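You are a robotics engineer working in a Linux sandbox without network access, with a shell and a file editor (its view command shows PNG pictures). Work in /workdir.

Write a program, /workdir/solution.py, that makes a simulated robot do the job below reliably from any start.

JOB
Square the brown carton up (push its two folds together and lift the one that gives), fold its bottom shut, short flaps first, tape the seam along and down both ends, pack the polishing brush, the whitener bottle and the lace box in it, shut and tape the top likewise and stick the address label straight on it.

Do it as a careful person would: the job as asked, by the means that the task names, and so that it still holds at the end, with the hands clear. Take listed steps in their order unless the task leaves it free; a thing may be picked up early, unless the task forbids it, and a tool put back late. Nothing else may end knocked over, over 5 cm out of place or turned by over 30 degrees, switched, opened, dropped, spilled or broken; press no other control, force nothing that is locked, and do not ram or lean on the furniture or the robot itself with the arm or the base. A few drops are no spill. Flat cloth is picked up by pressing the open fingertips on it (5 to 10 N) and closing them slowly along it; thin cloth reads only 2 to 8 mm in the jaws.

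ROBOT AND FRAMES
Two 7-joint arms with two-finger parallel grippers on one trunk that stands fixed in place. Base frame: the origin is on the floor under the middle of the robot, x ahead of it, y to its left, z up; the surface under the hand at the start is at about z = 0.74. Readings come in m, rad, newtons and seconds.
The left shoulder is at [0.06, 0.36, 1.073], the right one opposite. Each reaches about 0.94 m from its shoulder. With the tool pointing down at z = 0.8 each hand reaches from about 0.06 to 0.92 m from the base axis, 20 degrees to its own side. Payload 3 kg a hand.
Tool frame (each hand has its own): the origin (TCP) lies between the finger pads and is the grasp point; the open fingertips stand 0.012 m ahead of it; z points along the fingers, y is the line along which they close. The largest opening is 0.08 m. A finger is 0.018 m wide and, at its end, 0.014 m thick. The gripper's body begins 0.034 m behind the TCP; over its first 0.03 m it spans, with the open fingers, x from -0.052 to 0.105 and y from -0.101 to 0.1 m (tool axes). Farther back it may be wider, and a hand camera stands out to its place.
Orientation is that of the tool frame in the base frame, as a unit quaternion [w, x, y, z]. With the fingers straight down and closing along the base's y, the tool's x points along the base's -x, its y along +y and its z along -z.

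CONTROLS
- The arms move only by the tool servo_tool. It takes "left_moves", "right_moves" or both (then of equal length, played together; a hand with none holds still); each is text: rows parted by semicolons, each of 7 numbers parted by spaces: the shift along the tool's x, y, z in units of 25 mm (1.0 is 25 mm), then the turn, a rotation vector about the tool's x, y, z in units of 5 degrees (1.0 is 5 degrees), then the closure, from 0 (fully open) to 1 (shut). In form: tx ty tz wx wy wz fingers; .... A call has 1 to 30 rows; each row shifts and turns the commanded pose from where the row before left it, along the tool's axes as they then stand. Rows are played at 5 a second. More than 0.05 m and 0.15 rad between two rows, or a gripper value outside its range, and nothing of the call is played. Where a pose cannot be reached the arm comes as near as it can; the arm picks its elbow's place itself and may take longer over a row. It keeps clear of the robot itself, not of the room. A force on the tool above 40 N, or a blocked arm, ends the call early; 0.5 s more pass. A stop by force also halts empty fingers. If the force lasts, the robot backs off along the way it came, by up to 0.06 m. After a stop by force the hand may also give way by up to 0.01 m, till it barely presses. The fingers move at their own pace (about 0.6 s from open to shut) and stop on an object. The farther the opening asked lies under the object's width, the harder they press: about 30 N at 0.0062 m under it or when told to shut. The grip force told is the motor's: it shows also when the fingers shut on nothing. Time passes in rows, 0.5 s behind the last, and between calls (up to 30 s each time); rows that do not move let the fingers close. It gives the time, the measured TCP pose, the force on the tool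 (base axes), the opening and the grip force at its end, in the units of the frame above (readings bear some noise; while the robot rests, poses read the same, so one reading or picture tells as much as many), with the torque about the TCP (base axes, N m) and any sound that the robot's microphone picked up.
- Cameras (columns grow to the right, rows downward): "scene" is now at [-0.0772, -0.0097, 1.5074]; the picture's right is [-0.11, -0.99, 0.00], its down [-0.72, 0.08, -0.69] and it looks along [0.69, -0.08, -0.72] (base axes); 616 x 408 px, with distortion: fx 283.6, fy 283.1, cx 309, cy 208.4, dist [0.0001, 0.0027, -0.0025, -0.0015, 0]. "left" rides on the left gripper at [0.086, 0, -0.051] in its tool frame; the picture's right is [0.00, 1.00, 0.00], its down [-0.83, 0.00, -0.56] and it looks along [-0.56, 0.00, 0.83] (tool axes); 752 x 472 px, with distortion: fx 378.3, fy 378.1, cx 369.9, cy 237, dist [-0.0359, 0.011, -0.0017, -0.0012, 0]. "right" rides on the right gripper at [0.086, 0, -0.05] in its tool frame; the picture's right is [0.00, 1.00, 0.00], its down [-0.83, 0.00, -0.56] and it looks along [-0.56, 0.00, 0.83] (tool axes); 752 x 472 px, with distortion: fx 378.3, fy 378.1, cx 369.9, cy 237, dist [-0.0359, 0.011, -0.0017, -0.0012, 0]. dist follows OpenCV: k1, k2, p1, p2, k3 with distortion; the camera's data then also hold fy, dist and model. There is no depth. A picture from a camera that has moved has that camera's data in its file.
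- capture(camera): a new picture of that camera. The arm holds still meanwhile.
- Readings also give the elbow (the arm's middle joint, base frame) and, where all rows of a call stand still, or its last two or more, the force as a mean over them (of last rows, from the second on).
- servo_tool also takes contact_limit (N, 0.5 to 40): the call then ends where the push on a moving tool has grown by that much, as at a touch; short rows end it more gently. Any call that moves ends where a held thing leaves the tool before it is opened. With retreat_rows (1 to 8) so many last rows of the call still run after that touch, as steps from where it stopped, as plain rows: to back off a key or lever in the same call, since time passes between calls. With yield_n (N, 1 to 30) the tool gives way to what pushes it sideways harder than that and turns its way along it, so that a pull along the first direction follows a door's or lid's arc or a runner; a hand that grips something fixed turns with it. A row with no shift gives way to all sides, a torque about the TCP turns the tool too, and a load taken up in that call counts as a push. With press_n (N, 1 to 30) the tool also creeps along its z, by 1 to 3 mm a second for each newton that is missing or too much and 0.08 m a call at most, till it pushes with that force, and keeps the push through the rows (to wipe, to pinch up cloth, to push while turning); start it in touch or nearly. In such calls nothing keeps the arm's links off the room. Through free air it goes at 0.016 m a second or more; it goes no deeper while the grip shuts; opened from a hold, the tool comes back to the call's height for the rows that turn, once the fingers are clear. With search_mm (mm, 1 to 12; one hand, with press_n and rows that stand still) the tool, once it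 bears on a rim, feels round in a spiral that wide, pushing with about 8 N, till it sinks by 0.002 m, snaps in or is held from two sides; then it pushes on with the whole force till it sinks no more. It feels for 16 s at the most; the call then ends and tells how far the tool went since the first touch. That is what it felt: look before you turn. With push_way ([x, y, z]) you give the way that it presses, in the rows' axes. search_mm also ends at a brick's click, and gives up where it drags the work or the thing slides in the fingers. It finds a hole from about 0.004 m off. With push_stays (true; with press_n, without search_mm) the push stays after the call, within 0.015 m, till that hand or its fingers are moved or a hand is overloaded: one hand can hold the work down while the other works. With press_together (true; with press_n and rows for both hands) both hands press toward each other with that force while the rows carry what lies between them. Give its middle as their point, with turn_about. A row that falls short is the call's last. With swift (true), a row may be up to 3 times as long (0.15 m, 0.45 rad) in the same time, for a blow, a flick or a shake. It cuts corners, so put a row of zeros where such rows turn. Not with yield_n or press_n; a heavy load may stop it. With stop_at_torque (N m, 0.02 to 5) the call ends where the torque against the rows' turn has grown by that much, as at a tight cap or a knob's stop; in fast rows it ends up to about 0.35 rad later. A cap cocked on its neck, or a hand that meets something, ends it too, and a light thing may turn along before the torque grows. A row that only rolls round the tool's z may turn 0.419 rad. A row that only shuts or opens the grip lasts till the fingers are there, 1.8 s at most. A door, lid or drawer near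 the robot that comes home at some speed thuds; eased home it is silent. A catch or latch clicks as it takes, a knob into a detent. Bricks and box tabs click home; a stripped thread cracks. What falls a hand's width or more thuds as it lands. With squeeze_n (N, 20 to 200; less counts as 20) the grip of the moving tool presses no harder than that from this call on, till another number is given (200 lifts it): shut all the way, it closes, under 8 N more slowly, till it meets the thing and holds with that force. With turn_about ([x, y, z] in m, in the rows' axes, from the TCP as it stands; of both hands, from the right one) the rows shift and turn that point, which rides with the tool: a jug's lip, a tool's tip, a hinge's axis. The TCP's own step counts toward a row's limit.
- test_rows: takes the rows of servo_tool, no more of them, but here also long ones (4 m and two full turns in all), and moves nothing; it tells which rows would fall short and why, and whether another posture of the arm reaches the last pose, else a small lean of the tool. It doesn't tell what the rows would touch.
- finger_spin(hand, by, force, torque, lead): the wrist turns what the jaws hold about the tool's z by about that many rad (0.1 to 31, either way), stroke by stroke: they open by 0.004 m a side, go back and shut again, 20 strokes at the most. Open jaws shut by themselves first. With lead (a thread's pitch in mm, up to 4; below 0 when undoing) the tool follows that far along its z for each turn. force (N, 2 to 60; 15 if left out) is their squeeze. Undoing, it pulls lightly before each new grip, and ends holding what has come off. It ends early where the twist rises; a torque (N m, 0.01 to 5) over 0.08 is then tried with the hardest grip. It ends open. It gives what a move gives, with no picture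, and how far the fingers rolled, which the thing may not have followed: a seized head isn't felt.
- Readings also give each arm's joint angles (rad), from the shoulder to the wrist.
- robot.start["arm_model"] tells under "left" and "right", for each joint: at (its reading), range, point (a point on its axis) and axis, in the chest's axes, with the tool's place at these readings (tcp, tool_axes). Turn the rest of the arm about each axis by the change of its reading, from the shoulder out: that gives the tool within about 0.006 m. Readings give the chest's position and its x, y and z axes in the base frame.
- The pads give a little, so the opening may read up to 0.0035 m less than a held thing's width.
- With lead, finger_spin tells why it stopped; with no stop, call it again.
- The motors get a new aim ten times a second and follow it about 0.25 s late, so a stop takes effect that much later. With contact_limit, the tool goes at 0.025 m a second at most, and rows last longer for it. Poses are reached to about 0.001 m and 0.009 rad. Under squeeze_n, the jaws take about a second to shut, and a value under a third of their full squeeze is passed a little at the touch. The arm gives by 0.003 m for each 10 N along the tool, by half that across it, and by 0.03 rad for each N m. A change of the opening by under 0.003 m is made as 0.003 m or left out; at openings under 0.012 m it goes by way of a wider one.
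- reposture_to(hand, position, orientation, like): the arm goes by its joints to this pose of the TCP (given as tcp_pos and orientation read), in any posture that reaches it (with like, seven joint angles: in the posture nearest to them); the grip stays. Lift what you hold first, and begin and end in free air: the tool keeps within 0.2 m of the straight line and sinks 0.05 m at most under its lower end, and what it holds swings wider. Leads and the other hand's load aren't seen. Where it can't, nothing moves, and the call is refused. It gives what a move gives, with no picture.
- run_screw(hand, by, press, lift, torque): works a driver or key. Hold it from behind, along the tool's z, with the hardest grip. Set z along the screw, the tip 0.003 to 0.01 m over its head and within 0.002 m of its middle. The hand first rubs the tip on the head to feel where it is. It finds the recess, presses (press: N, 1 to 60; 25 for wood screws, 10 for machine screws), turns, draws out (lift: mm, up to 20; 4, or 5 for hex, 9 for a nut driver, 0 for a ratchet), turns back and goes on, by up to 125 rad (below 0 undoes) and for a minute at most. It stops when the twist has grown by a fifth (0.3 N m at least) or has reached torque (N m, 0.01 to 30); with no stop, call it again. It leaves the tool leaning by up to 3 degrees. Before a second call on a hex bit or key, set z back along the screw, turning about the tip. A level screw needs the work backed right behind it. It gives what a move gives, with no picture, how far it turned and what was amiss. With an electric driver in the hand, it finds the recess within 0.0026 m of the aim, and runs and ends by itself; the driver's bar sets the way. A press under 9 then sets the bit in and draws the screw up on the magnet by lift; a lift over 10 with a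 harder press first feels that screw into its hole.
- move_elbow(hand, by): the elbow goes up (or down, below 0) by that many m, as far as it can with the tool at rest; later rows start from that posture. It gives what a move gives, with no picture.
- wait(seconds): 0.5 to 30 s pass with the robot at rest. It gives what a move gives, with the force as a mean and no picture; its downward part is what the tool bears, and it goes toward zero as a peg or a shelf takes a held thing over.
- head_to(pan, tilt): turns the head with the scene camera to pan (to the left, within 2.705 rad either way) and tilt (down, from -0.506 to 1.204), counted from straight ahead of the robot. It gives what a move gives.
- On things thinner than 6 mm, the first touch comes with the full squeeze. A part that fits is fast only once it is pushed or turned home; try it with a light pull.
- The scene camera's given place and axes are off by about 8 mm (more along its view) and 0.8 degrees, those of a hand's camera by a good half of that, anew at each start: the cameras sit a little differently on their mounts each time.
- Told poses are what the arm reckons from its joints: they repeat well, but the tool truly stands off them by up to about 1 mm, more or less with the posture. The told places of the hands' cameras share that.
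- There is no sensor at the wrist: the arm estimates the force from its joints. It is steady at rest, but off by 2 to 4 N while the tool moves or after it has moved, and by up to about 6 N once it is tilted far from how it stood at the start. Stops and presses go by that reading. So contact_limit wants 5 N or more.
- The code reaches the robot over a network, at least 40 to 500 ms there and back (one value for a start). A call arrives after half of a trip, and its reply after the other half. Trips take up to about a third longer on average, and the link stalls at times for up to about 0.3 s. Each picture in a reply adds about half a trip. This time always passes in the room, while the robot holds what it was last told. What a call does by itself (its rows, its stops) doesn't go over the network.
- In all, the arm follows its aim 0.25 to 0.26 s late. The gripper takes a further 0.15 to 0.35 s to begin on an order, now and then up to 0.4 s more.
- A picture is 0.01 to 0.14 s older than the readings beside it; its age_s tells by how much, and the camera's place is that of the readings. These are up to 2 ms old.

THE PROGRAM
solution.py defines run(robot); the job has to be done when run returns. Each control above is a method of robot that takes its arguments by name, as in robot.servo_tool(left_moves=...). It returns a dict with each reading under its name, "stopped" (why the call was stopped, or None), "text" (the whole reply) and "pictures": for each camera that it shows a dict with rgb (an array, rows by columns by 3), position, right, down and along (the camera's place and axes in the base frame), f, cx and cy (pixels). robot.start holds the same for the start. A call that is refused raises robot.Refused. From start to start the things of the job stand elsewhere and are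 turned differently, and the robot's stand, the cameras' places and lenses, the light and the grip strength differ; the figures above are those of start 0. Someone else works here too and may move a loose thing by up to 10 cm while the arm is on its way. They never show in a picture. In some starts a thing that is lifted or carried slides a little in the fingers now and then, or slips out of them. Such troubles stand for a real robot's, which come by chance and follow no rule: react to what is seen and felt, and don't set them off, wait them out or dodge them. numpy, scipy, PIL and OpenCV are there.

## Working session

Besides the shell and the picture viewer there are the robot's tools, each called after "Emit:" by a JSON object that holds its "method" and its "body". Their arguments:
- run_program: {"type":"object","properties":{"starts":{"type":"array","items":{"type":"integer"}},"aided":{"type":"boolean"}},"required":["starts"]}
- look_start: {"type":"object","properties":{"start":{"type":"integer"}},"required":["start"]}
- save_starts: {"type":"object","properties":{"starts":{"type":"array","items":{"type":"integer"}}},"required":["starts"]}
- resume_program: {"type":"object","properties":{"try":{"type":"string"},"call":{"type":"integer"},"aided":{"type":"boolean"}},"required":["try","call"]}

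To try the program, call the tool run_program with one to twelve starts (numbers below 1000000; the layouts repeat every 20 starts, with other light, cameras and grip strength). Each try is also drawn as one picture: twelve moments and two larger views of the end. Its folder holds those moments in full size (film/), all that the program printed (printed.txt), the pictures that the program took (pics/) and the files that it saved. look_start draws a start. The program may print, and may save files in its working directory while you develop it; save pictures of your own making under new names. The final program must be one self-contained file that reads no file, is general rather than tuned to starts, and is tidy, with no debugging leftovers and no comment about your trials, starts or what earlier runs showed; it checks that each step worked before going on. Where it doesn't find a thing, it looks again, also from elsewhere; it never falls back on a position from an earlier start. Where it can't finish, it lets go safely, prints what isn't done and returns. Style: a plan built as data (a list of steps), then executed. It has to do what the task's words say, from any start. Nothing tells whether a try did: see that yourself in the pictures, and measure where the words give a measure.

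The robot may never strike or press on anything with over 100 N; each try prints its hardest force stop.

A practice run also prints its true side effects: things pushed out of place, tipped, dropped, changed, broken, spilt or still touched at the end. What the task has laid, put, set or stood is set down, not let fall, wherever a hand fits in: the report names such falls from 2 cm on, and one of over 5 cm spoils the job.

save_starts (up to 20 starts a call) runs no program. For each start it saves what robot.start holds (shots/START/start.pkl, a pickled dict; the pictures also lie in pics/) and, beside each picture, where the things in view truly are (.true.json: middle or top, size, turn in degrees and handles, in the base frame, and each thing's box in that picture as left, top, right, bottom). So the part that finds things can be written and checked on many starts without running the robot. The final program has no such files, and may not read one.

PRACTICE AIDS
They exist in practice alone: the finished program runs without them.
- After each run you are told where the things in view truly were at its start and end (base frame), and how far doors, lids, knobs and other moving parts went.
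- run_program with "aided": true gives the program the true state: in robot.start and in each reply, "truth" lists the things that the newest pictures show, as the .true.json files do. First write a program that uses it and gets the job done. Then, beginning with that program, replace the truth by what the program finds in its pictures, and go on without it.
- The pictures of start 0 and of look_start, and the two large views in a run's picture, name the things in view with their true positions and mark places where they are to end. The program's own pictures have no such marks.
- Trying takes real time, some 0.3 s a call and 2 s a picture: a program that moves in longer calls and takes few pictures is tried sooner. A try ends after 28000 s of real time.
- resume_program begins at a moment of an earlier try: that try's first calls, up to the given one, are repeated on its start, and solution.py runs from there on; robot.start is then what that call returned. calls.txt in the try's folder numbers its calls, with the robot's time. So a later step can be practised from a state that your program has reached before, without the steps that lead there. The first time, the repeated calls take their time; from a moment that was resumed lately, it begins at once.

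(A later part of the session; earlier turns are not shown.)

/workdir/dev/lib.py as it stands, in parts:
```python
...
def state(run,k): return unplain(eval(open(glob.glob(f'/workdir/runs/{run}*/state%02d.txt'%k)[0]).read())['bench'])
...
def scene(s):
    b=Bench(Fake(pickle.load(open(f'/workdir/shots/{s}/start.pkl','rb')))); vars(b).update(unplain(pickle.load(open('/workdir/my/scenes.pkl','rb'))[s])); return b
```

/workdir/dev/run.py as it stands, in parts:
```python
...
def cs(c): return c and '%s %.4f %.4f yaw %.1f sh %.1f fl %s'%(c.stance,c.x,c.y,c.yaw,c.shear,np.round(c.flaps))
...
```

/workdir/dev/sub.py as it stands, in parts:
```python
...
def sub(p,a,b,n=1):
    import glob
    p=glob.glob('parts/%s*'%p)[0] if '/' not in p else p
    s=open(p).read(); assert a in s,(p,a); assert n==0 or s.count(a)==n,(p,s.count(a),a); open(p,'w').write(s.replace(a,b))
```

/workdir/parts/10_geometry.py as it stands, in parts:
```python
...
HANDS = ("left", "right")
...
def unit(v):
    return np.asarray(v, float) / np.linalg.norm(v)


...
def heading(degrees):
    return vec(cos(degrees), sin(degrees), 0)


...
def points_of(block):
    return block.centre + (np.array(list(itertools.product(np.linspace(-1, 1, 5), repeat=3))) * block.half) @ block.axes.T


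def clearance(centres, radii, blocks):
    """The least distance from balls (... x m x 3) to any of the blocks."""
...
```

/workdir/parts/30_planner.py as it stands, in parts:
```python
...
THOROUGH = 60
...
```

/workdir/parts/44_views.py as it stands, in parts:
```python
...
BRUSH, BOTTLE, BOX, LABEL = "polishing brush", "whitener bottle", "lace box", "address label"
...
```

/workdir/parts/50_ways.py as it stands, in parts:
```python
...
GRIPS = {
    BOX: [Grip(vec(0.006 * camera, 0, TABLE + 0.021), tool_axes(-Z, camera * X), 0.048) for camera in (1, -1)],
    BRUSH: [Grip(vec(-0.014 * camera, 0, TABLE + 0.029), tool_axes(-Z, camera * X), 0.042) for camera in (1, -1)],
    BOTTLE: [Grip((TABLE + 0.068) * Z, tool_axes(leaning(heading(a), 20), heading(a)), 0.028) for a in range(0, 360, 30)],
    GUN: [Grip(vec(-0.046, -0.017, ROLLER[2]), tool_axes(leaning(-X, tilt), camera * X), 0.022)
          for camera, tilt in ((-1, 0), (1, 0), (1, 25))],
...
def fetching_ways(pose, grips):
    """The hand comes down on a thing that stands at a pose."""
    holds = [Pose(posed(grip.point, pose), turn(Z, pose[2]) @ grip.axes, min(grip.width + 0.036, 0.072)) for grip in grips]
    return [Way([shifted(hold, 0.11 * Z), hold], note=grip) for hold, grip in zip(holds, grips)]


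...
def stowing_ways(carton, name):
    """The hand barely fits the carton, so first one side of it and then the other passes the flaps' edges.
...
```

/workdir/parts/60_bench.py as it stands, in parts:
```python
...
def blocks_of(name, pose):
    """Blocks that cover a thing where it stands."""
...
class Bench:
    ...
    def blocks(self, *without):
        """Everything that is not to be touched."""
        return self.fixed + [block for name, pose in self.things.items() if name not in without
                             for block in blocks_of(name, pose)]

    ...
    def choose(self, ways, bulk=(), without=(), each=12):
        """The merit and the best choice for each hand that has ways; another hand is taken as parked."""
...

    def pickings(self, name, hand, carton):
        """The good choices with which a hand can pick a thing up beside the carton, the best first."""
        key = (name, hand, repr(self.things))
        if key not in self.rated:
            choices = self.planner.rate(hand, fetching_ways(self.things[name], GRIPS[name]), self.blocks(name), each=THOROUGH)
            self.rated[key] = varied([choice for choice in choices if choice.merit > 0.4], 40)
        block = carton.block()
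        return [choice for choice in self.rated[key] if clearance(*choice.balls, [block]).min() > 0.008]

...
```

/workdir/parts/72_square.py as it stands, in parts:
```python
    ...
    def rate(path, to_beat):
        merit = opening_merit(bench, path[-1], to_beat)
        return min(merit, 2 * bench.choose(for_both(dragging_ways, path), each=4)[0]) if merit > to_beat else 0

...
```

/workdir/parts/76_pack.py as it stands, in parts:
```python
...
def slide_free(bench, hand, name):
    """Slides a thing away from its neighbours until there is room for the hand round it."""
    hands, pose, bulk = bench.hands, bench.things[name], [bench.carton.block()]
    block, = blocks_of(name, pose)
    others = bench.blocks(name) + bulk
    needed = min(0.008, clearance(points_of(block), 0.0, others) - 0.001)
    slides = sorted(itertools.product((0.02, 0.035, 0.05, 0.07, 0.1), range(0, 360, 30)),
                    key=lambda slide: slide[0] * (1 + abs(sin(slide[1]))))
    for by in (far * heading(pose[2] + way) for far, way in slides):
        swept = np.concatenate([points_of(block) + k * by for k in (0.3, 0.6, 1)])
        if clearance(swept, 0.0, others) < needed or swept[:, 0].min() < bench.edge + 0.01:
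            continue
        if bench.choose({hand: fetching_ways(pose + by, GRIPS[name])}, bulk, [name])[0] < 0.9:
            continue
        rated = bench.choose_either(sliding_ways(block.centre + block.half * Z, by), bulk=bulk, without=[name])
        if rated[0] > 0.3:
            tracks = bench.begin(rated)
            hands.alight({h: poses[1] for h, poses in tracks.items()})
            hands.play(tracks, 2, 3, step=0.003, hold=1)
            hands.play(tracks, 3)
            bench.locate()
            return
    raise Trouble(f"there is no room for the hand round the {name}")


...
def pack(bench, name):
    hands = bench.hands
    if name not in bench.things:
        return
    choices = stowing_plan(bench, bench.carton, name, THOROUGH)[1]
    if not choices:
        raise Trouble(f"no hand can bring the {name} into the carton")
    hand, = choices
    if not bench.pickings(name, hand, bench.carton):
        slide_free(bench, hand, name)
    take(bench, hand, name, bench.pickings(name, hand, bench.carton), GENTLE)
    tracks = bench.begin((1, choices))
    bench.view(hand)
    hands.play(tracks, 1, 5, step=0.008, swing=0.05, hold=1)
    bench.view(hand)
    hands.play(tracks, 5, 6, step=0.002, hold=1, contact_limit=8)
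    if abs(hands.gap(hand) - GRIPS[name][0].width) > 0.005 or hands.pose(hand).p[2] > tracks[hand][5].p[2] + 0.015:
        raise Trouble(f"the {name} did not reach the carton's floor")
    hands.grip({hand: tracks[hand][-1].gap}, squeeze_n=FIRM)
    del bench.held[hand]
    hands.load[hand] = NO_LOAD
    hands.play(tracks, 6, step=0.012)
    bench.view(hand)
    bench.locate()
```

```bash
cd /workdir && cat parts/44_views.py; cat mk.py dev/run.py dev/lib.py dev/sub.py
```

```text
# ---------------------------------------------------------------- pictures

class View:
    """An undistorted picture with its camera's place, the colours relative to the table's, and what the arms hide."""

    def __init__(self, picture, mount, balls):
        self.mount = mount
        self.told_place = np.array(picture["position"])
        self.told_axes = np.column_stack([picture[axis] for axis in ("right", "down", "along")])
        self.focus = vec(picture["f"], picture.get("fy", picture["f"]))
        self.centre = vec(picture["cx"], picture["cy"])
        K = np.array([[self.focus[0], 0, self.centre[0]], [0, self.focus[1], self.centre[1]], [0, 0, 1]])
        rgb = cv2.undistort(np.asarray(picture["rgb"], np.float32), K, np.array(picture.get("dist", np.zeros(5))))
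        self.size = np.array(rgb.shape[1::-1])
        red, green, blue = np.moveaxis(np.log(cv2.GaussianBlur(rgb, (0, 0), 0.8) + 8), 2, 0)
        colour = np.dstack([green, red - green, blue - green])
        self.rays = self.ray(np.dstack(np.meshgrid(*(np.arange(n) for n in self.size))))
        self.arm_depth = self.depth_of(*balls)
        wood = (np.abs(colour - vec(4.9, 0.1, -0.35)) < vec(1.1, 0.22, 0.26)).all(2) & (self.arm_depth > 2)
        self.colour = (colour - (np.median(colour[wood], 0) if wood.any() else 0)).astype(np.float32)
        self.redness = redness = self.colour[..., 1] - 0.5 * self.colour[..., 2]
        self.tone = np.dstack([2 * np.exp(self.colour[..., 0] / 2), 2.5 * redness])
        self.card = np.interp(cv2.GaussianBlur(redness, (0, 0), 1.2), (-0.08, 0, 0.04, 0.1, 0.16), (-1, 0, 1, 1, -1))

    def camera(self):
        """The camera's place and axes, set right by what is known of its mount."""
        return (self.told_place + self.told_axes @ self.mount[:3],
                self.told_axes @ cv2.Rodrigues(self.mount[3:].copy())[0])

    def ray(self, pixels):
        flat = (pixels - self.centre) / self.focus
        rays = np.concatenate([flat, np.ones_like(flat[..., :1])], -1) @ self.camera()[1].T
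        return rays / np.linalg.norm(rays, axis=-1, keepdims=True)

    def project(self, points):
        place, axes = self.camera()
        own = (points - place) @ axes
        return own[..., :2] / np.maximum(own[..., 2:], 0.01) * self.focus + self.centre

    def on_level(self, rays, z):
        place = self.camera()[0]
        return place + rays * (z - place[2]) / np.minimum(rays[..., 2:], -1e-3)

    def depth_of(self, centres, radii):
        """For each pixel, how far away the nearest of the balls is."""
        offsets = centres - self.camera()[0]
        far = np.linalg.norm(offsets, axis=1)
        apart = far > radii + 0.035
        offsets, far, radii = offsets[apart], far[apart], radii[apart] + 0.004 + 0.012 * far[apart]
        hit = self.rays[2::4, 2::4] @ offsets.T > np.sqrt(far ** 2 - radii ** 2)
        return cv2.resize(np.where(hit, far - radii, 9).min(2, initial=9), self.size, interpolation=cv2.INTER_NEAREST)

    def sample(self, image, pixels):
        flat = pixels.reshape(len(pixels), -1, 2).astype(np.float32)
        values = cv2.remap(image.astype(np.float32, copy=False), flat, None, cv2.INTER_LINEAR)
        return values.reshape(pixels.shape[:-1] + image.shape[2:])

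    def shows(self, points):
        """Whether points lie in the picture and in front of the arms."""
        depth = self.sample(cv2.erode(self.arm_depth, np.ones((3, 3))), self.project(points))
        return depth > np.linalg.norm(points - self.camera()[0], axis=-1)


# ---------------------------------------------------------------- the loose things

Kind = namedtuple("Kind", "parts colour yaws")
Sighting = namedtuple("Sighting", "pose view outline match seen")


def prism(x, y, length, width, low, high, rounding=0.0):
    """The corners of an upright block or cylinder that stands on the table, in its thing's axes."""
    corners = [vec(x + np.sign(cos(a)) * (length / 2 - rounding), y + np.sign(sin(a)) * (width / 2 - rounding), 0)
               + rounding * heading(a) for a in (np.arange(7.5, 360, 15) if rounding else range(45, 360, 90))]
    return np.array([corner + (TABLE + z) * Z for corner in corners for z in (low, high)])


def white(light, red, blue):
    return (light > np.maximum(-0.35, cv2.dilate(light, np.ones((7, 7))) - 0.5)) & (blue > 0.11) & (abs(red + 0.11) < 0.14)


BRUSH, BOTTLE, BOX, LABEL = "polishing brush", "whitener bottle", "lace box", "address label"
GUN, LEAFLET = "tape gun", "leaflet"
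GOODS = (BOX, BRUSH, BOTTLE)
SYMMETRY = {BOX: 180, BRUSH: 180, BOTTLE: 0.01, LABEL: 180, GUN: 360}
KINDS = {
    BOX: Kind([prism(0, 0, 0.085, 0.048, 0.001, 0.03)],
              lambda light, red, blue: (red > 0.17) & (red - blue > 0.38), (-60, 0, 60)),
    BRUSH: Kind([prism(0, 0, 0.118, 0.041, 0.021, 0.035, 0.011)],
                lambda light, red, blue: (red + 0.5 * blue > 0.085) & (red < 0.4) & (blue > -0.13) & (red > 0.02),
                (-60, 0, 60)),
    BOTTLE: Kind([prism(0, 0, 0.028, 0.028, 0.0555, 0.071, 0.014)], lambda light, red, blue: red < -0.3, (0,)),
    GUN: Kind([prism(0.036, 0.0095, 0.074, 0.074, 0.0535, 0.0545, 0.037),
               prism(-0.087, -0.017, 0.129, 0.02, 0.016, 0.044, 0.004)],
              lambda light, red, blue: (red > 0.36) & (blue > -0.12), range(0, 360, 60)),
    LABEL: Kind([prism(0, 0, 0.114, 0.076, 0.0745, 0.075)], white, (-30, 0, 30)),
    LEAFLET: Kind([np.array([(x, y, z) for y in (-0.21, 0.21) for x, z in ((0, TABLE), (0.1, 1.03))])], white, (0,)),
}


def posed(points, pose):
    """Points of a thing that stands at (x, y, yaw)."""
    return points @ turn(Z, pose[2]).T + vec(pose[0], pose[1], 0)


def hulls(view, kind, pose):
    flat = [view.project(posed(part, pose)) for part in kind.parts]
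    return [points[cv2.convexHull(points.astype(np.float32), returnPoints=False)[:, 0]] for points in flat]


def misfit(view, kind, pose, outline):
    """How many pixels the outline lies outside of the thing, less an even spread that blur accounts for."""
    distances = []
    for hull in hulls(view, kind, pose):
        sides = np.roll(hull, -1, 0) - hull
        normals = sides[:, ::-1] * (1, -1) / (np.linalg.norm(sides, axis=1, keepdims=True) + 1e-9)
        distances.append((outline @ normals.T - (hull * normals).sum(1)).max(1))
    distances = np.min(distances, 0)
    return distances - np.clip(np.average(distances, weights=1 / (1 + (distances / 2) ** 4)), -1.5, 1.5)


def shape_of(view, outlines):
    mask = np.zeros(view.arm_depth.shape, np.uint8)
    for outline in outlines:
        cv2.fillConvexPoly(mask, np.clip(outline, -5000, 5000).round().astype(np.int32), 1)
    return mask > 0


def sightings(view, kind, free):
    """Every patch of the kind's colour in the free part of a picture, with the pose that fits it, the best first."""
    inner = cv2.erode(free.astype(np.uint8), np.ones((5, 5)), borderValue=0)
    mask = cv2.morphologyEx((kind.colour(*np.moveaxis(view.colour, 2, 0)) & free).astype(np.uint8),
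                            cv2.MORPH_CLOSE, np.ones((3, 3)))
    mask = cv2.morphologyEx(mask, cv2.MORPH_OPEN, np.ones((3, 3)))
    corners = np.concatenate(kind.parts)
    middle, reach = corners.mean(0), np.linalg.norm(np.ptp(corners, axis=0)[:2])
    patches = [c[:, 0] for c in cv2.findContours(mask, cv2.RETR_EXTERNAL, cv2.CHAIN_APPROX_NONE)[0] if len(c) > 14]
    places = np.array([view.on_level(view.ray(patch.mean(0)), middle[2]) for patch in patches])
    found = []
    for patch, place in zip(patches, places):
        group = [patch] if len(kind.parts) == 1 else [
            p for p, other in zip(patches, places) if np.linalg.norm(other - place) < 0.7 * reach]
        outline = np.concatenate(group)
        spread = view.on_level(view.ray(outline), middle[2])
        outline = outline[inner[outline[:, 1], outline[:, 0]] > 0].astype(float)
        if len(outline) < 12 or not 0.4 < np.linalg.norm(np.ptp(spread, axis=0)) / reach < 2.6:
            continue
        outline = outline[::1 + len(outline) // 90]
        fits = [least_squares(lambda pose: misfit(view, kind, pose, outline),
                              [*(spread.mean(0) - turn(Z, yaw) @ middle)[:2], yaw], x_scale=(0.01, 0.01, 10),
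                              loss="soft_l1", max_nfev=12) for yaw in kind.yaws]
        pose = least_squares(lambda pose: misfit(view, kind, pose, outline), min(fits, key=lambda f: f.cost).x,
                             x_scale=(0.01, 0.01, 10), loss="cauchy", max_nfev=20).x
        pose[2] = wrap(pose[2])
        shapes = hulls(view, kind, pose)
        model, filled = shape_of(view, shapes) & free, cv2.fillPoly(np.zeros_like(mask), group, 1) > 0
        found.append(Sighting(pose, view, outline, (model & filled).sum() / (model | filled).sum(),
                              model.sum() / (1 + sum(cv2.contourArea(shape.astype(np.float32)) for shape in shapes))))
    return sorted(found, key=lambda s: -s.match * min(1, s.seen + 0.2))


def table_top(view):
    """The table, from where its wood begins ahead of the robot and ends to the right."""
    xs, ys = np.arange(0.1, 1.3, 0.004), np.arange(0.3, -1.4, -0.01)
    grid = np.stack(np.broadcast_arrays(xs[:, None], ys, TABLE), -1)
    light, red, blue = np.moveaxis(view.sample(view.colour, view.project(grid)), 2, 0)
    shown = view.shows(grid)
    wood = (light > -0.45) & (np.abs(red) < 0.12) & (np.abs(blue) < 0.1) & shown
    ahead = ys > -0.45
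    rows = np.flatnonzero(wood[:, ahead].sum(1) > 0.5 * np.maximum(shown[:, ahead].sum(1), 20))
    if not len(rows):
        raise Trouble("the table is not to be seen")
    front = xs[rows[0]]
    deep = (xs > front + 0.25) & (xs < front + 0.6)
    right = ys[np.flatnonzero(wood[deep].sum(0) > 0.3 * np.maximum(shown[deep].sum(0), 10))[-1]]
    return upright_block((front + 0.34, right + 1.0), 0, 0.68, 2.0, TABLE - 0.04, TABLE)


def calibrate(seen, mounts):
    """Adjusts the cameras' mounts so that all sightings of each thing agree. Gives the things' poses."""
    names = list(seen)
    spread = np.concatenate([np.repeat((0.006, 0.01) if camera == "scene" else (0.003, 0.005), 3) for camera in mounts])

    def residuals(numbers):
        for mount, values in zip(mounts.values(), numbers[:18].reshape(3, 6)):
            mount[:] = values
        misses = [misfit(s.view, KINDS[name], pose, s.outline) for name, pose in zip(names, numbers[18:].reshape(-1, 3))
                  for s in seen[name]]
        return np.concatenate([numbers[:18] / spread]
                              + [np.sign(m) * np.sqrt(np.log1p(m ** 2) * 20 / len(m)) for m in misses])

    numbers = np.concatenate([np.zeros(18)] + [np.median([s.pose for s in seen[name]], 0) for name in names])
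    scale = np.concatenate([spread, np.tile((0.005, 0.005, 3), len(names))])
    numbers = least_squares(residuals, numbers, x_scale=scale, max_nfev=40, ftol=1e-4).x
    residuals(numbers)
    return dict(zip(names, numbers[18:].reshape(-1, 3)))
#!/usr/bin/env python3
# mk.py [from RUN] FIRST LAST [retry] [extra.py] : development solution.py
import sys,glob,re,py_compile,os
os.chdir('/workdir'); a=sys.argv[1:]; state='None'
if a[0]=='from':
    run=glob.glob('runs/%s*'%a[1])[0]; a=a[2:]
    state=open(glob.glob(run+'/**/state%02d.txt'%int(a[0]),recursive=True)[0]).read(); t=eval(state)['t']
    L=[l for l in open(run+'/calls.txt') if re.search(r'(?<![\d.])%s(?!\d)'%re.escape('%.1f'%t),l[:40])]
    print(run,t,[l[:60] for l in L])
src=''.join(open(f).read() for f in sorted(glob.glob('parts/[0-8]*.py')))+open('dev/run.py').read()
src+='\nFIRST,LAST,RETRY=%s,%s,%s\nSTATE=%s\n'%(a[0],a[1],'retry' in a,state)
for x in a[2:]:
    if x.endswith('.py'): src+=open(x).read()
open('solution.py','w').write(src); py_compile.compile('solution.py',doraise=True)


# ---- development harness
import pickle,base64,time,traceback,json
np.set_printoptions(precision=3,suppress=True,linewidth=200)
class Proxy:
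    def __init__(s,r): s.r=r; s.start=r.start; s.Refused=r.Refused; s.T={}; s.log=open('log.txt','w'); s.t=r.start.get('time_s',0)
    def __getattr__(s,n):
        f=getattr(s.r,n)
        def g(**k):
            o=f(**k); s.t=o.get('time_s',s.t)
            if o.get('truth'): s.T={t['name']:t for t in o['truth']}
            extra=[l for l in o['text'].split('\n') if l and not l.startswith(("left","right","chest","head","time_s","truth"))]
            print('%.1f'%s.t,n,{a:(b.count(';')+1 if isinstance(b,str) and 'moves' in a else b) for a,b in k.items() if a not in('position','orientation','like')},*('%s p%s F%s g%.1f/%.0f'%(h[0],o.get(h+'_tcp_pos'),o.get(h+'_contact_force'),1000*o.get(h+'_finger_gap',0),o.get(h+'_grasp_force',0)) for h in HANDS if n!='capture'),str(extra)[:300] if n!='capture' else brief(s.T),file=s.log,flush=True)
            return o
        return g
def brief(T):
    c=T.get("brown carton",{})
    return '%s %s/%s '%(c.get('centre'),c.get('yaw'),c.get('tilt'))+" ".join("".join(w[0] for w in n.split()[2:]).upper()+"=%.0f"%t["now"] for n,t in T.items() if ("flap" in n and abs(t["now"])>2) or "left wall" in n)
def cs(c): return c and '%s %.4f %.4f yaw %.1f sh %.1f fl %s'%(c.stance,c.x,c.y,c.yaw,c.shear,np.round(c.flaps))
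def plain(v):
    if isinstance(v,tuple) and hasattr(v,'_fields'): return ('NT',type(v).__name__,[plain(x) for x in v])
    if isinstance(v,np.ndarray): return ('A',v.tolist())
    if isinstance(v,dict): return {k:plain(x) for k,x in v.items()}
    if isinstance(v,list): return [plain(x) for x in v]
    if isinstance(v,tuple): return ('T',[plain(x) for x in v])
    if isinstance(v,np.generic): return v.item()
    return v
def unplain(v):
    if isinstance(v,tuple): return globals()[v[1]](*map(unplain,v[2])) if v[0]=='NT' else np.array(v[1]) if v[0]=='A' else tuple(map(unplain,v[1]))
    if isinstance(v,dict): return {k:unplain(x) for k,x in v.items()}
    if isinstance(v,list): return [unplain(x) for x in v]
    return v
def save(b,k):
    st={a:v for a,v in vars(b).items() if a not in('robot','hands','planner','rated')}
    open('state%02d.txt'%k,'w').write(repr(dict(t=b.robot.t,bench=plain(st),aim=plain(b.hands.aim),load=plain(b.hands.load),model=b.robot.start['arm_model'])))
def restore(robot,S):
    robot.start['arm_model']=S['model']
    if 'left_tcp_pos' not in robot.start or 'chest position' not in robot.start: robot.start.update(robot.wait(seconds=0.5))
    b=Bench(robot); vars(b).update(unplain(S['bench'])); b.hands.aim=unplain(S['aim'])
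    b.hands.load={h:(np.array(l[0]).reshape(-1,3),np.array(l[1])) for h,l in unplain(S['load']).items()}
    return b
_View=View.__init__
def _view(self,picture,mount,balls,n=[0]):
    _View(self,picture,mount,balls); n[0]+=1
    pickle.dump(({k:(cv2.imencode('.png',v)[1] if k=='rgb' else v) for k,v in picture.items()},mount.copy(),balls),open('view%03d.pkl'%n[0],'wb'))
View.__init__=_view
def run(robot):
    robot=Proxy(robot)
    b=restore(robot,STATE) if STATE else Bench(robot)
    for k,(text,act,args) in list(enumerate(PLAN))[FIRST:LAST]:
        t0,c0=time.time(),time.process_time()
        print('##',k,text,file=robot.log,flush=True)
        try: ok=carry_out(b,text,act,args) if RETRY else (act(b,*args),True)[1]
        except Exception as e:
            ok=False; print('FAILED',k,text,repr(e)[:300],[f'{f.name}:{f.lineno}' for f in traceback.extract_tb(e.__traceback__)][1:6])
        print(k,text[:22],'t=%.0f real %.0f cpu %.0f'%(robot.t,time.time()-t0,time.process_time()-c0),cs(b.carton),'|',brief(robot.T))
        if not ok:
            robot.capture(camera='scene'); return
        save(b,k+1)
import pickle,json,glob,sys,time
exec(''.join(open(f).read() for f in sorted(glob.glob('/workdir/parts/[0-8]*.py'))))
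np.set_printoptions(precision=3,suppress=True,linewidth=220)
_r=open('/workdir/dev/run.py').read()
exec(_r[_r.index('def cs('):_r.index('def save(')])
def truth(s):
    T={}
    for f in glob.glob(f'/workdir/shots/{s%20}/pics/*.true.json'):
        for t in json.load(open(f))['things']: T[t['name'].replace('red ','')]=t
    return T
def loadview(f,mounts=None):
    p,m,b=pickle.load(open(f,'rb')); p['rgb']=cv2.imdecode(p['rgb'],1)
    cam='scene' if p['rgb'].shape[1]<700 else ('left' if np.linalg.norm(b[0][8:8+40]-p['position'],axis=1).min()<0.03 else 'right')
    v=View(p,mounts[cam] if mounts else m,b); v.name=cam
    K=np.array([[p['f'],0,p['cx']],[0,p['fy'],p['cy']],[0,0,1]]); v.rgb=cv2.undistort(p['rgb'],K,np.array(p['dist']))
    return v
def state(run,k): return unplain(eval(open(glob.glob(f'/workdir/runs/{run}*/state%02d.txt'%k)[0]).read())['bench'])
def up(v,z): return cv2.resize(v.rgb,None,fx=z,fy=z,interpolation=cv2.INTER_CUBIC)
def px(q,z): return ((q+.5)*z-.5).round().astype(np.int32)
def draw(v,im,c,z,col=(0,255,0)):
    for q in v.project(edge_pieces(v,c)[0](c)): cv2.line(im,tuple(px(q[0],z)),tuple(px(q[-1],z)),col)
def sheet(ims,cols):
    h=max(i.shape[0] for i in ims); w=max(i.shape[1] for i in ims); W=np.zeros((h*((len(ims)+cols-1)//cols),w*cols,3),np.uint8)
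    for k,i in enumerate(ims): W[h*(k//cols):h*(k//cols)+i.shape[0],w*(k%cols):w*(k%cols)+i.shape[1]]=i
    cv2.imwrite('/workdir/my/m.png',W[...,::-1])
class Fake:
    def __init__(s,d): s.start=d
def scene(s):
    b=Bench(Fake(pickle.load(open(f'/workdir/shots/{s}/start.pkl','rb')))); vars(b).update(unplain(pickle.load(open('/workdir/my/scenes.pkl','rb'))[s])); return b
import os; os.chdir('/workdir')
def sub(p,a,b,n=1):
    import glob
    p=glob.glob('parts/%s*'%p)[0] if '/' not in p else p
    s=open(p).read(); assert a in s,(p,a); assert n==0 or s.count(a)==n,(p,s.count(a),a); open(p,'w').write(s.replace(a,b))
```

```bash
cd /workdir && python3 - <<'E'
exec(open('dev/sub.py').read())
sub('60','''    def pickings(self, name, hand, carton):
        """The good choices with which a hand can pick a thing up beside the carton, the best first."""
        key = (name, hand, repr(self.things))
        if key not in self.rated:
            choices = self.planner.rate(hand, fetching_ways(self.things[name], GRIPS[name]), self.blocks(name), each=THOROUGH)
''','''    def pickings(self, name, hand, carton, moved=0 * X):
        """The good choices with which a hand can pick a thing up beside the carton, the best first."""
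        key = (name, hand, repr(self.things), repr(moved))
        if key not in self.rated:
            ways = fetching_ways(self.things[name] + moved, GRIPS[name])
            choices = self.planner.rate(hand, ways, self.blocks(name), each=THOROUGH)
''')
sub('76','(0.02, 0.035, 0.05, 0.07, 0.1)','(0.03, 0.045, 0.06, 0.08, 0.11)')
sub('76','''        if bench.choose({hand: fetching_ways(pose + by, GRIPS[name])}, bulk, [name])[0] < 0.9:
''','''        if not all(bench.pickings(name, hand, bench.carton, by + off * unit(by)) for off in (0, -0.014)):
''')
sub('76','''    if not bench.pickings(name, hand, bench.carton):
        slide_free(bench, hand, name)
''','''    for _ in range(3):
        if not bench.pickings(name, hand, bench.carton):
            slide_free(bench, hand, name)
''')
E
./mk.py from 050 13 15
```

```text
runs/050_start5 708.1 ['296 708.1 s reposture_to\n']
```

Emit:
{"method": "resume_program", "body": {"try": "050_start5", "call": 297, "aided": true}}

```text
start 5: the program ran to its end; ended at 709 s after 1 calls; force stops 0; side effects: none; picture: runs/052_start5/film.png
truly, at the start (base frame, m): brown carton middle [0.514, -0.248, 0.742], turned -89.0 degrees; polishing brush middle [0.385, -0.021, 0.759], turned -164.0 degrees; brown carton inside top [0.469, -0.249, 0.828], turned -89.0 degrees; whitener bottle middle [0.37, 0.09, 0.775], turned -24.0 degrees; lace box middle [0.462, 0.131, 0.755], turned 178.0 degrees; address label middle [0.523, -0.015, 0.815], turned -87.0 degrees; label feeder middle [0.549, -0.013, 0.777], turned -87.0 degrees; brown carton back bottom flap middle [0.423, -0.42, 0.752], turned to 0.0 degrees (shut 90.0, open 0.0); brown carton front bottom flap middle [0.42, -0.25, 0.742], turned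 to 0.0 degrees (shut 90.0, open 0.0); brown carton left bottom flap middle [0.423, -0.215, 0.749], turned to 0.0 degrees (shut 90.0, open 0.0); brown carton back wall middle [0.517, -0.418, 0.752], turned to 178.0 degrees (shut 90.0, open 0.0); brown carton left wall middle [0.513, -0.213, 0.749], turned to 2.0 degrees (shut 90.0, open 0.0); brown carton back top flap middle [0.61, -0.416, 0.752], turned to 0.0 degrees (shut 90.0, open 0.0); brown carton front top flap middle [0.608, -0.247, 0.742], turned to 0.0 degrees (shut 90.0, open 0.0); brown carton left top flap middle [0.603, -0.212, 0.749], turned to 0.0 degrees (shut 90.0, open 0.0); steel rod middle [0.505, 0.302, 0.762], turned 0.0 degrees
truly, at the end (base frame, m): brown carton middle [0.356, -0.184, 0.792], turned 50.0 degrees; polishing brush middle [0.385, -0.021, 0.759], turned -164.0 degrees; brown carton inside top [0.422, -0.24, 0.748], turned 50.0 degrees; whitener bottle middle [0.37, 0.09, 0.775], turned -24.0 degrees; lace box middle [0.414, -0.194, 0.763], turned -37.0 degrees; address label middle [0.523, -0.015, 0.815], turned -87.0 degrees; brown carton left top flap middle [0.343, -0.333, 0.882], turned to -1.2 degrees (shut 90.0, open 0.0); brown carton back top flap middle [0.489, -0.295, 0.886], turned to 0.8 degrees (shut 90.0, open 0.0); brown carton front top flap middle [0.355, -0.183, 0.886], turned to -1.4 degrees (shut 90.0, open 0.0); brown carton right top flap middle [0.501, -0.146, 0.882], turned to -0.1 degrees (shut 90.0, open 0.0); brown carton left wall middle [0.344, -0.332, 0.792], turned to 89.6 degrees (shut 90.0, open 0.0); brown carton back wall middle [0.489, -0.295, 0.792], turned to 90.4 degrees (shut 90.0, open 0.0); steel rod middle [0.505, 0.404, 0.762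], turned 0.0 degrees; steel rod middle [0.505, 0.37, 0.762], turned 0.0 degrees; steel rod middle [0.505, 0.438, 0.762], turned 0.0 degrees
truly, parts that move: brown carton back bottom flap turns from 90 (shut) to 0 (open) degrees: 0 at the start, 0 to 0 on the way, 0 at the end; brown carton front bottom flap turns from 90 (shut) to 0 (open) degrees: 0 at the start, 0 to 0 on the way, 0 at the end; brown carton left bottom flap turns from 90 (shut) to 0 (open) degrees: 0 at the start, 0 to 0 on the way, 0 at the end; brown carton back wall turns from 90 (shut) to 0 (open) degrees: 178 at the start, 90.4 to 178 on the way, 90.4 at the end; brown carton left wall turns from 90 (shut) to 0 (open) degrees: 2 at the start, 2 to 89.6 on the way, 89.6 at the end; brown carton back top flap turns from 90 (shut) to 0 (open) degrees: 0 at the start, 0 to 0.8 on the way, 0.8 at the end; brown carton front top flap turns from 90 (shut) to 0 (open) degrees: 0 at the start, -1.4 to 0 on the way, -1.4 at the end; brown carton left top flap turns from 90 (shut) to 0 (open) degrees: 0 at the start, -1.2 to 0 on the way, -1.2 at the end
FAILED 13 pack the polishing brush Trouble('there is no room for the hand round the polishing brush') ['pack:1869', 'slide_free:1848']
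13 pack the polishing bru t=708 real 0 cpu 0 upright 0.4195 -0.2399 yaw -130.3 sh 90.0 fl [-2.  3.  3.  1.] | None None/None
```

```bash
cd /workdir && cat > dev/f16.py <<'E'
exec(open('/workdir/dev/lib.py').read())
def bench_of(run,k,s):
    b=scene(s); vars(b).update(state(run,k)); return b
def topview(b,extra=(),f='/workdir/my/m.png'):
    im=np.full((700,900,3),255,np.uint8)
    P=lambda p:(int(450-(p[1]+0.1)*900),int(700-(p[0]-0.15)*900))
    for bl in b.blocks()+[b.carton.block()]+list(extra):
        q=np.array([P(p) for p in points_of(bl)],np.int32); cv2.polylines(im,[cv2.convexHull(q)],True,(0,0,0))
    cv2.line(im,P((b.edge,1)),P((b.edge,-1)),(255,0,0))
    return im,P
if __name__=='__main__':
    b=bench_of('050',13,5); print(b.things,cs(b.carton),b.edge)
    im,P=topview(b)
    for hand in HANDS:
        print(hand,b.choose({hand:stowing_ways(b.carton,BRUSH)},each=60)[0])
        for far in (0.03,0.045,0.06,0.08,0.11):
          row=[]
          for way in range(0,360,30):
            pose=b.things[BRUSH]; by=far*heading(pose[2]+way)
            block,=blocks_of(BRUSH,pose); others=b.blocks(BRUSH)+[b.carton.block()]
            swept = np.concatenate([points_of(block) + k * by for k in (0.3, 0.6, 1)])
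            c=clearance(swept,0.0,others); e=swept[:,0].min()-b.edge
            ch=b.planner.rate(hand,fetching_ways(pose+by,GRIPS[BRUSH]),b.blocks(BRUSH),each=30)
            best=max([(round(min(c_.merit,1),1),round(1000*clearance(*c_.balls,[b.carton.block()]).min())) for c_ in ch],default=(0,0))
            row.append('%3d/%3d %s'%(c*1000,e*1000,best))
          print(far,' | '.join(row))
    cv2.imwrite('/workdir/my/m.png',im)
E
python3 dev/f16.py
```

```text
{'polishing brush': array([ 0.383, -0.021, 15.949]), 'whitener bottle': array([ 0.369,  0.089, -0.212]), 'address label': array([ 0.521, -0.016,  2.874]), 'tape gun': array([ 0.578, -0.651,  7.612])} upright 0.4195 -0.2399 yaw -130.3 sh 90.0 fl [-2.  3.  3.  1.] 0.2840000000000001
left 0
0.03 -11/ 44 (0, 0) |  -4/ 42 (0, 0) |   8/ 37 (0, 0) |  19/ 27 (0, 0) |  23/ 14 (np.float64(0.6), 25) |  25/  6 (1, 22) |  26/  6 (1, 12) |  23/ 14 (1, -3) |  19/ 28 (1, -34) |  10/ 38 (1, -45) |  -3/ 42 (0, 0) | -11/ 44 (0, 0)
0.045 -26/ 48 (0, 0) | -15/ 45 (0, 0) |   4/ 39 (0, 0) |  19/ 23 (0, 0) |  26/  3 (1, 40) |  30/ -7 (1, 35) |  30/ -7 (1, 20) |  27/  4 (1, -2) |  19/ 24 (1, -40) |   7/ 39 (np.float64(0.7), -58) | -13/ 45 (0, 0) | -25/ 48 (0, 0)
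0.06 -37/ 53 (0, 0) | -24/ 48 (0, 0) |   0/ 40 (0, 0) |   4/ 19 (0, 0) |  12/ -7 (1, 55) |  34/-22 (1, 49) |  34/-21 (1, 28) |  30/ -5 (1, -1) |   4/ 21 (1, -47) |   0/ 40 (np.float64(0.5), -70) | -20/ 48 (0, 0) | -37/ 53 (0, 0)
0.08 -37/ 58 (0, 0) | -17/ 52 (0, 0) |   0/ 41 (0, 0) |  -6/ 13 (0, 0) |  -1/-21 (np.float64(0.7), 75) |  34/-41 (1, 67) |  40/-41 (1, 39) |  31/-19 (1, 0) |  -8/ 16 (1, -40) | -11/ 42 (0, 0) | -27/ 53 (0, 0) | -37/ 59 (0, 0)
0.11 -37/ 67 (0, 0) | -20/ 58 (0, 0) | -11/ 43 (0, 0) |  -6/  5 (0, 0) | -10/-43 (0, 0) |  33/-70 (1, 94) |  49/-69 (1, 56) |  31/-40 (1, 2) | -21/  9 (1, -54) | -31/ 44 (1, -96) | -23/ 59 (0, 0) | -37/ 67 (0, 0)
right 1.268225500617864
0.03 -11/ 44 (0, 0) |  -4/ 42 (0, 0) |   8/ 37 (0, 0) |  19/ 27 (0, 0) |  23/ 14 (np.float64(0.6), 25) |  25/  6 (1, 22) |  26/  6 (1, 12) |  23/ 14 (1, -3) |  19/ 28 (1, -34) |  10/ 38 (np.float64(1.0), -45) |  -3/ 42 (0, 0) | -11/ 44 (0, 0)
0.045 -26/ 48 (0, 0) | -15/ 45 (0, 0) |   4/ 39 (0, 0) |  19/ 23 (0, 0) |  26/  3 (1, 40) |  30/ -7 (1, 35) |  30/ -7 (1, 20) |  27/  4 (1, -2) |  19/ 24 (1, -40) |   7/ 39 (np.float64(0.7), -58) | -13/ 45 (0, 0) | -25/ 48 (0, 0)
0.06 -37/ 53 (0, 0) | -24/ 48 (0, 0) |   0/ 40 (0, 0) |   4/ 19 (0, 0) |  12/ -7 (1, 55) |  34/-22 (1, 49) |  34/-21 (1, 28) |  30/ -5 (1, -1) |   4/ 21 (1, -47) |   0/ 40 (np.float64(0.4), -70) | -20/ 48 (0, 0) | -37/ 53 (0, 0)
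0.08 -37/ 58 (0, 0) | -17/ 52 (0, 0) |   0/ 41 (0, 0) |  -6/ 13 (0, 0) |  -1/-21 (np.float64(0.8), 75) |  34/-41 (1, 67) |  40/-41 (1, 39) |  31/-19 (1, 0) |  -8/ 16 (1, -40) | -11/ 42 (0, 0) | -27/ 53 (0, 0) | -37/ 59 (0, 0)
0.11 -37/ 67 (0, 0) | -20/ 58 (0, 0) | -11/ 43 (0, 0) |  -6/  5 (0, 0) | -10/-43 (0, 0) |  33/-70 (1, 94) |  49/-69 (1, 56) |  31/-40 (1, -13) | -21/  9 (1, -54) | -31/ 44 (1, -96) | -23/ 59 (0, 0) | -37/ 67 (0, 0)
```

View /workdir/my/m.png

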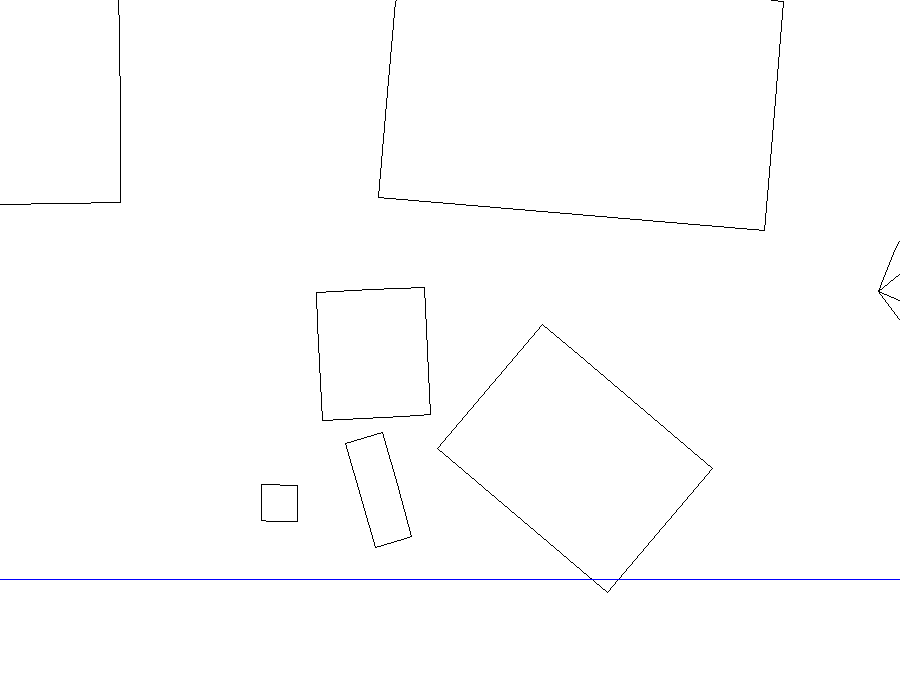

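```bash
cd /workdir && python3 - <<'E'
exec(open('dev/sub.py').read())
sub('76','swept[:, 0].min() < bench.edge + 0.01','pose[0] + by[0] < bench.edge + 0.045')
E
./mk.py from 050 13 15
```

```text
runs/050_start5 708.1 ['296 708.1 s reposture_to\n']
```

Emit:
{"method": "resume_program", "body": {"try": "050_start5", "call": 297, "aided": true}}

```text
start 5: the program ran to its end; ended at 828 s after 56 calls; force stops 0; side effects: none; picture: runs/053_start5/film.png
truly, at the start (base frame, m): brown carton middle [0.514, -0.248, 0.742], turned -89.0 degrees; polishing brush middle [0.385, -0.021, 0.759], turned -164.0 degrees; brown carton inside top [0.469, -0.249, 0.828], turned -89.0 degrees; whitener bottle middle [0.37, 0.09, 0.775], turned -24.0 degrees; lace box middle [0.462, 0.131, 0.755], turned 178.0 degrees; address label middle [0.523, -0.015, 0.815], turned -87.0 degrees; label feeder middle [0.549, -0.013, 0.777], turned -87.0 degrees; brown carton back bottom flap middle [0.423, -0.42, 0.752], turned to 0.0 degrees (shut 90.0, open 0.0); brown carton front bottom flap middle [0.42, -0.25, 0.742], turned to 0.0 degrees (shut 90.0, open 0.0); brown carton left bottom flap middle [0.423, -0.215, 0.749], turned to 0.0 degrees (shut 90.0, open 0.0); brown carton back wall middle [0.517, -0.418, 0.752], turned to 178.0 degrees (shut 90.0, open 0.0); brown carton left wall middle [0.513, -0.213, 0.749], turned to 2.0 degrees (shut 90.0, open 0.0); brown carton back top flap middle [0.61, -0.416, 0.752], turned to 0.0 degrees (shut 90.0, open 0.0); brown carton front top flap middle [0.608, -0.247, 0.742], turned to 0.0 degrees (shut 90.0, open 0.0); brown carton left top flap middle [0.603, -0.212, 0.749], turned to 0.0 degrees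 (shut 90.0, open 0.0); steel rod middle [0.505, 0.302, 0.762], turned 0.0 degrees
truly, at the end (base frame, m): brown carton middle [0.352, -0.189, 0.792], turned 48.0 degrees; polishing brush middle [0.41, -0.266, 0.764], turned -41.0 degrees; brown carton inside top [0.417, -0.246, 0.748], turned 48.0 degrees; whitener bottle middle [0.462, -0.259, 0.781], turned 118.0 degrees; lace box middle [0.411, -0.2, 0.762], turned -39.0 degrees; address label middle [0.523, -0.015, 0.815], turned -87.0 degrees; brown carton back top flap middle [0.483, -0.304, 0.886], turned to -1.5 degrees (shut 90.0, open 0.0); brown carton left top flap middle [0.336, -0.338, 0.882], turned to -1.2 degrees (shut 90.0, open 0.0); brown carton front top flap middle [0.351, -0.188, 0.886], turned to -1.4 degrees (shut 90.0, open 0.0); brown carton right top flap middle [0.499, -0.154, 0.882], turned to -1.5 degrees (shut 90.0, open 0.0); brown carton left wall middle [0.336, -0.337, 0.792], turned to 89.6 degrees (shut 90.0, open 0.0); brown carton back wall middle [0.482, -0.304, 0.792], turned to 90.4 degrees (shut 90.0, open 0.0); steel rod middle [0.505, 0.404, 0.762], turned 0.0 degrees; steel rod middle [0.505, 0.37, 0.762], turned 0.0 degrees; steel rod middle [0.505, 0.438, 0.762], turned 0.0 degrees
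truly, parts that move: brown carton back bottom flap turns from 90 (shut) to 0 (open) degrees: 0 at the start, 0 to 90.3 on the way, 90.3 at the end; brown carton front bottom flap turns from 90 (shut) to 0 (open) degrees: 0 at the start, 0 to 90.4 on the way, 90.3 at the end; brown carton left bottom flap turns from 90 (shut) to 0 (open) degrees: 0 at the start, 0 to 91.6 on the way, 90.4 at the end; brown carton back wall turns from 90 (shut) to 0 (open) degrees: 178 at the start, 90.4 to 178 on the way, 90.4 at the end; brown carton left wall turns from 90 (shut) to 0 (open) degrees: 2 at the start, 2 to 89.6 on the way, 89.6 at the end; brown carton back top flap turns from 90 (shut) to 0 (open) degrees: 0 at the start, -1.5 to 0.8 on the way, -1.5 at the end; brown carton front top flap turns from 90 (shut) to 0 (open) degrees: 0 at the start, -1.4 to 0 on the way, -1.4 at the end; brown carton left top flap turns from 90 (shut) to 0 (open) degrees: 0 at the start, -1.2 to 0 on the way, -1.2 at the end
polishing brush seen [ 0.002 -0.002 -0.453] 0.9830248229975262 0.9838500707486989
13 pack the polishing bru t=776 real 50 cpu 4 upright 0.4213 -0.2405 yaw -129.8 sh 90.0 fl [-2.  4.  1.  1.] | [0.356, -0.184, 0.792] 50.0/90 LW=90
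whitener bottle seen [ 0.002 -0.001 -1.856] 0.9071644803229062 1.0259568536727695
14 pack the whitener bott t=828 real 50 cpu 3 upright 0.4136 -0.2459 yaw -131.5 sh 90.0 fl [-1.  4. -1. -1.] | [0.352, -0.189, 0.792] 48.0/90 LW=90
```

```bash
cd /workdir && cat dev/zoom.py dev/lg.py; python3 dev/lg.py 053 14 15 230 | tail -32; ls runs/053_start5/pics | tail -30
```

```text
import sys,glob
from PIL import Image
# zoom.py n[:l,t,r,b] ... pictures counted from the end of the newest run
fs=sorted(glob.glob(sorted(glob.glob('/workdir/runs/*'))[-1]+'/pics/*.png'))
ims=[]
for a in sys.argv[1:]:
    n,_,box=a.partition(':'); im=Image.open(fs[-int(n)]).convert('RGB')
    if 'scene' not in fs[-int(n)]: im=im.rotate(180)
    if box: im=im.crop(tuple(map(int,box.split(','))))
    s=min(720/im.width,480/im.height); ims.append(im.resize((int(im.width*s),int(im.height*s)),Image.LANCZOS))
W=Image.new('RGB',(720*min(2,len(ims)),480*((len(ims)+1)//2)))
for k,im in enumerate(ims): W.paste(im,(720*(k%2),480*(k//2)))
W.save('/workdir/my/m.png')
#!/usr/bin/env python3
# lg.py RUN STEP [STEP2]: compact log
import sys,re,glob
d=sorted(glob.glob('/workdir/runs/%s*'%sys.argv[1]))[0]; on=False; a=int(sys.argv[2]); b=int(sys.argv[3]) if len(sys.argv)>3 else a
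for l in open(d+'/log.txt'):
    if l.startswith('##'): on=a<=int(l.split()[1])<=b
    if on:
        l=re.sub(r"'(left|right)_moves': ",lambda m:m[1][0].upper(),l); l=re.sub(r'(\d\.\d{3})\d+',r'\1',l); l=l.replace('servo_tool ','').replace("reposture_to {'hand': ","rp ").replace(', ',' ').replace(' []','').replace("{'camera': ",'')
        l=re.sub(r'(?<![\d.])0\.','.',l)
        print(l.rstrip()[:int(sys.argv[4]) if len(sys.argv)>4 else 230])
## 14 pack the whitener bottle
780.2 rp 'left'} l p[.451 .230 1.063] F[-.1 -1.2 1.0] g.0/32 r p[.420 -.400 1.200] F[.7 .8 -1.0] g60.1/0
782.9 rp 'left'} l p[.369 .088 .918] F[.3 1.4 1.2] g.0/32 r p[.420 -.400 1.200] F[.3 .2 -.3] g60.1/0
784.8 {L3} l p[.369 .089 .918] F[.2 1.3 .9] g64.5/0 r p[.420 -.400 1.200] F[.2 .4 -.2] g60.1/0
784.8 capture 'scene'} [.356 -.184 .792] 50.0/90 RBF=91
784.8 capture 'left'} [.356 -.184 .792] 50.0/90 RBF=91
787.7 {L4} l p[.370 .088 .863] F[-.1 -1.3 1.4] g64.5/0 r p[.42 -.400 1.200] F[.3 .3 .4] g60.1/0
790.8 {L12 'contact_limit': 10} l p[.370 .089 .808] F[.1 -.8 2.4] g64.5/0 r p[.420 -.400 1.200] F[.4 .3 .4] g60.1/0
795.0 {L7 'squeeze_n': 20} l p[.370 .089 .808] F[.1 -1.0 2.4] g27.6/18 r p[.420 -.400 1.200] F[.5 .2 .3] g60.1/0
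797.3 {L8} l p[.370 .089 .917] F[.6 -.2 -1.3] g27.6/17 r p[.420 -.400 1.200] F[.9 -.1 .5] g60.1/0
800.5 rp 'left'} l p[.498 .009 1.019] F[-.7 .9 -1.5] g27.6/18 r p[.420 -.400 1.200] F[-1.3 .0 .2] g60.1/0
803.4 rp 'left'} l p[.461 -.273 1.033] F[.9 .3 -.9] g27.6/18 r p[.420 -.400 1.200] F[.3 .2 -.1] g60.1/0
804.9 {L3} l p[.461 -.273 1.034] F[.1 1.4 -1.6] g27.6/18 r p[.420 -.400 1.200] F[.2 .2 -.2] g60.1/0
804.9 capture 'scene'} [.356 -.184 .792] 50.0/90 LW=90 BBF=90 LBF=90 RBF=91
804.9 capture 'left'} [.356 -.184 .792] 50.0/90 LW=90 BBF=90 LBF=90 RBF=91
812.5 {L28} l p[.464 -.259 .835] F[.3 1.2 -1.0] g27.6/18 r p[.420 -.400 1.200] F[-.6 .3 -.9] g60.1/0
812.5 capture 'left'} [.353 -.188 .792] 49.0/90 BBF=90 RBF=91 FBF=90 LBF=91 LW=90
816.1 {L12 'contact_limit': 8} l p[.464 -.259 .815] F[.2 .5 4.9] g27.6/18 r p[.42 -.400 1.200] F[-.8 .4 -.9] g60.1/0
818.4 {L4 'squeeze_n': 200} l p[.464 -.259 .815] F[1.3 .8 1.4] g45.5/0 r p[.420 -.400 1.200] F[-.7 .5 -.8] g60.1/0
822.6 {L17} l p[.464 -.259 1.003] F[1.1 .9 -1.0] g45.5/0 r p[.420 -.400 1.200] F[-1.4 1.0 -.9] g60.1/0
822.6 capture 'left'} [.352 -.189 .792] 48.0/90 LW=90 BBF=90 RBF=90 FBF=90
824.9 rp 'left'} l p[.579 .122 1.147] F[-.7 .6 .3] g45.5/0 r p[.420 -.399 1.200] F[-3.0 1.2 .4] g60.1/0
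827.5 rp 'left'} l p[.419 .399 1.200] F[.7 .6 1.0] g45.5/0 r p[.420 -.399 1.200] F[-1.0 -.8 1.1] g60.1/0
827.5 capture 'scene'} [.352 -.189 .792] 48.0/90 LW=90
361_scene.json
361_scene.png
365_scene.json
365_scene.png
366_right.json
366_right.png
375_scene.json
375_scene.png
376_right.json
376_right.png
378_right.json
378_right.png
382_right.json
382_right.png
384_scene.json
384_scene.png
388_scene.json
388_scene.png
389_left.json
389_left.png
397_scene.json
397_scene.png
398_left.json
398_left.png
400_left.json
400_left.png
404_left.json
404_left.png
407_scene.json
407_scene.png
```

```bash
cd /workdir && python3 dev/zoom.py 2 3 8 1:200,100,500,330
```

```text
(no output)
```

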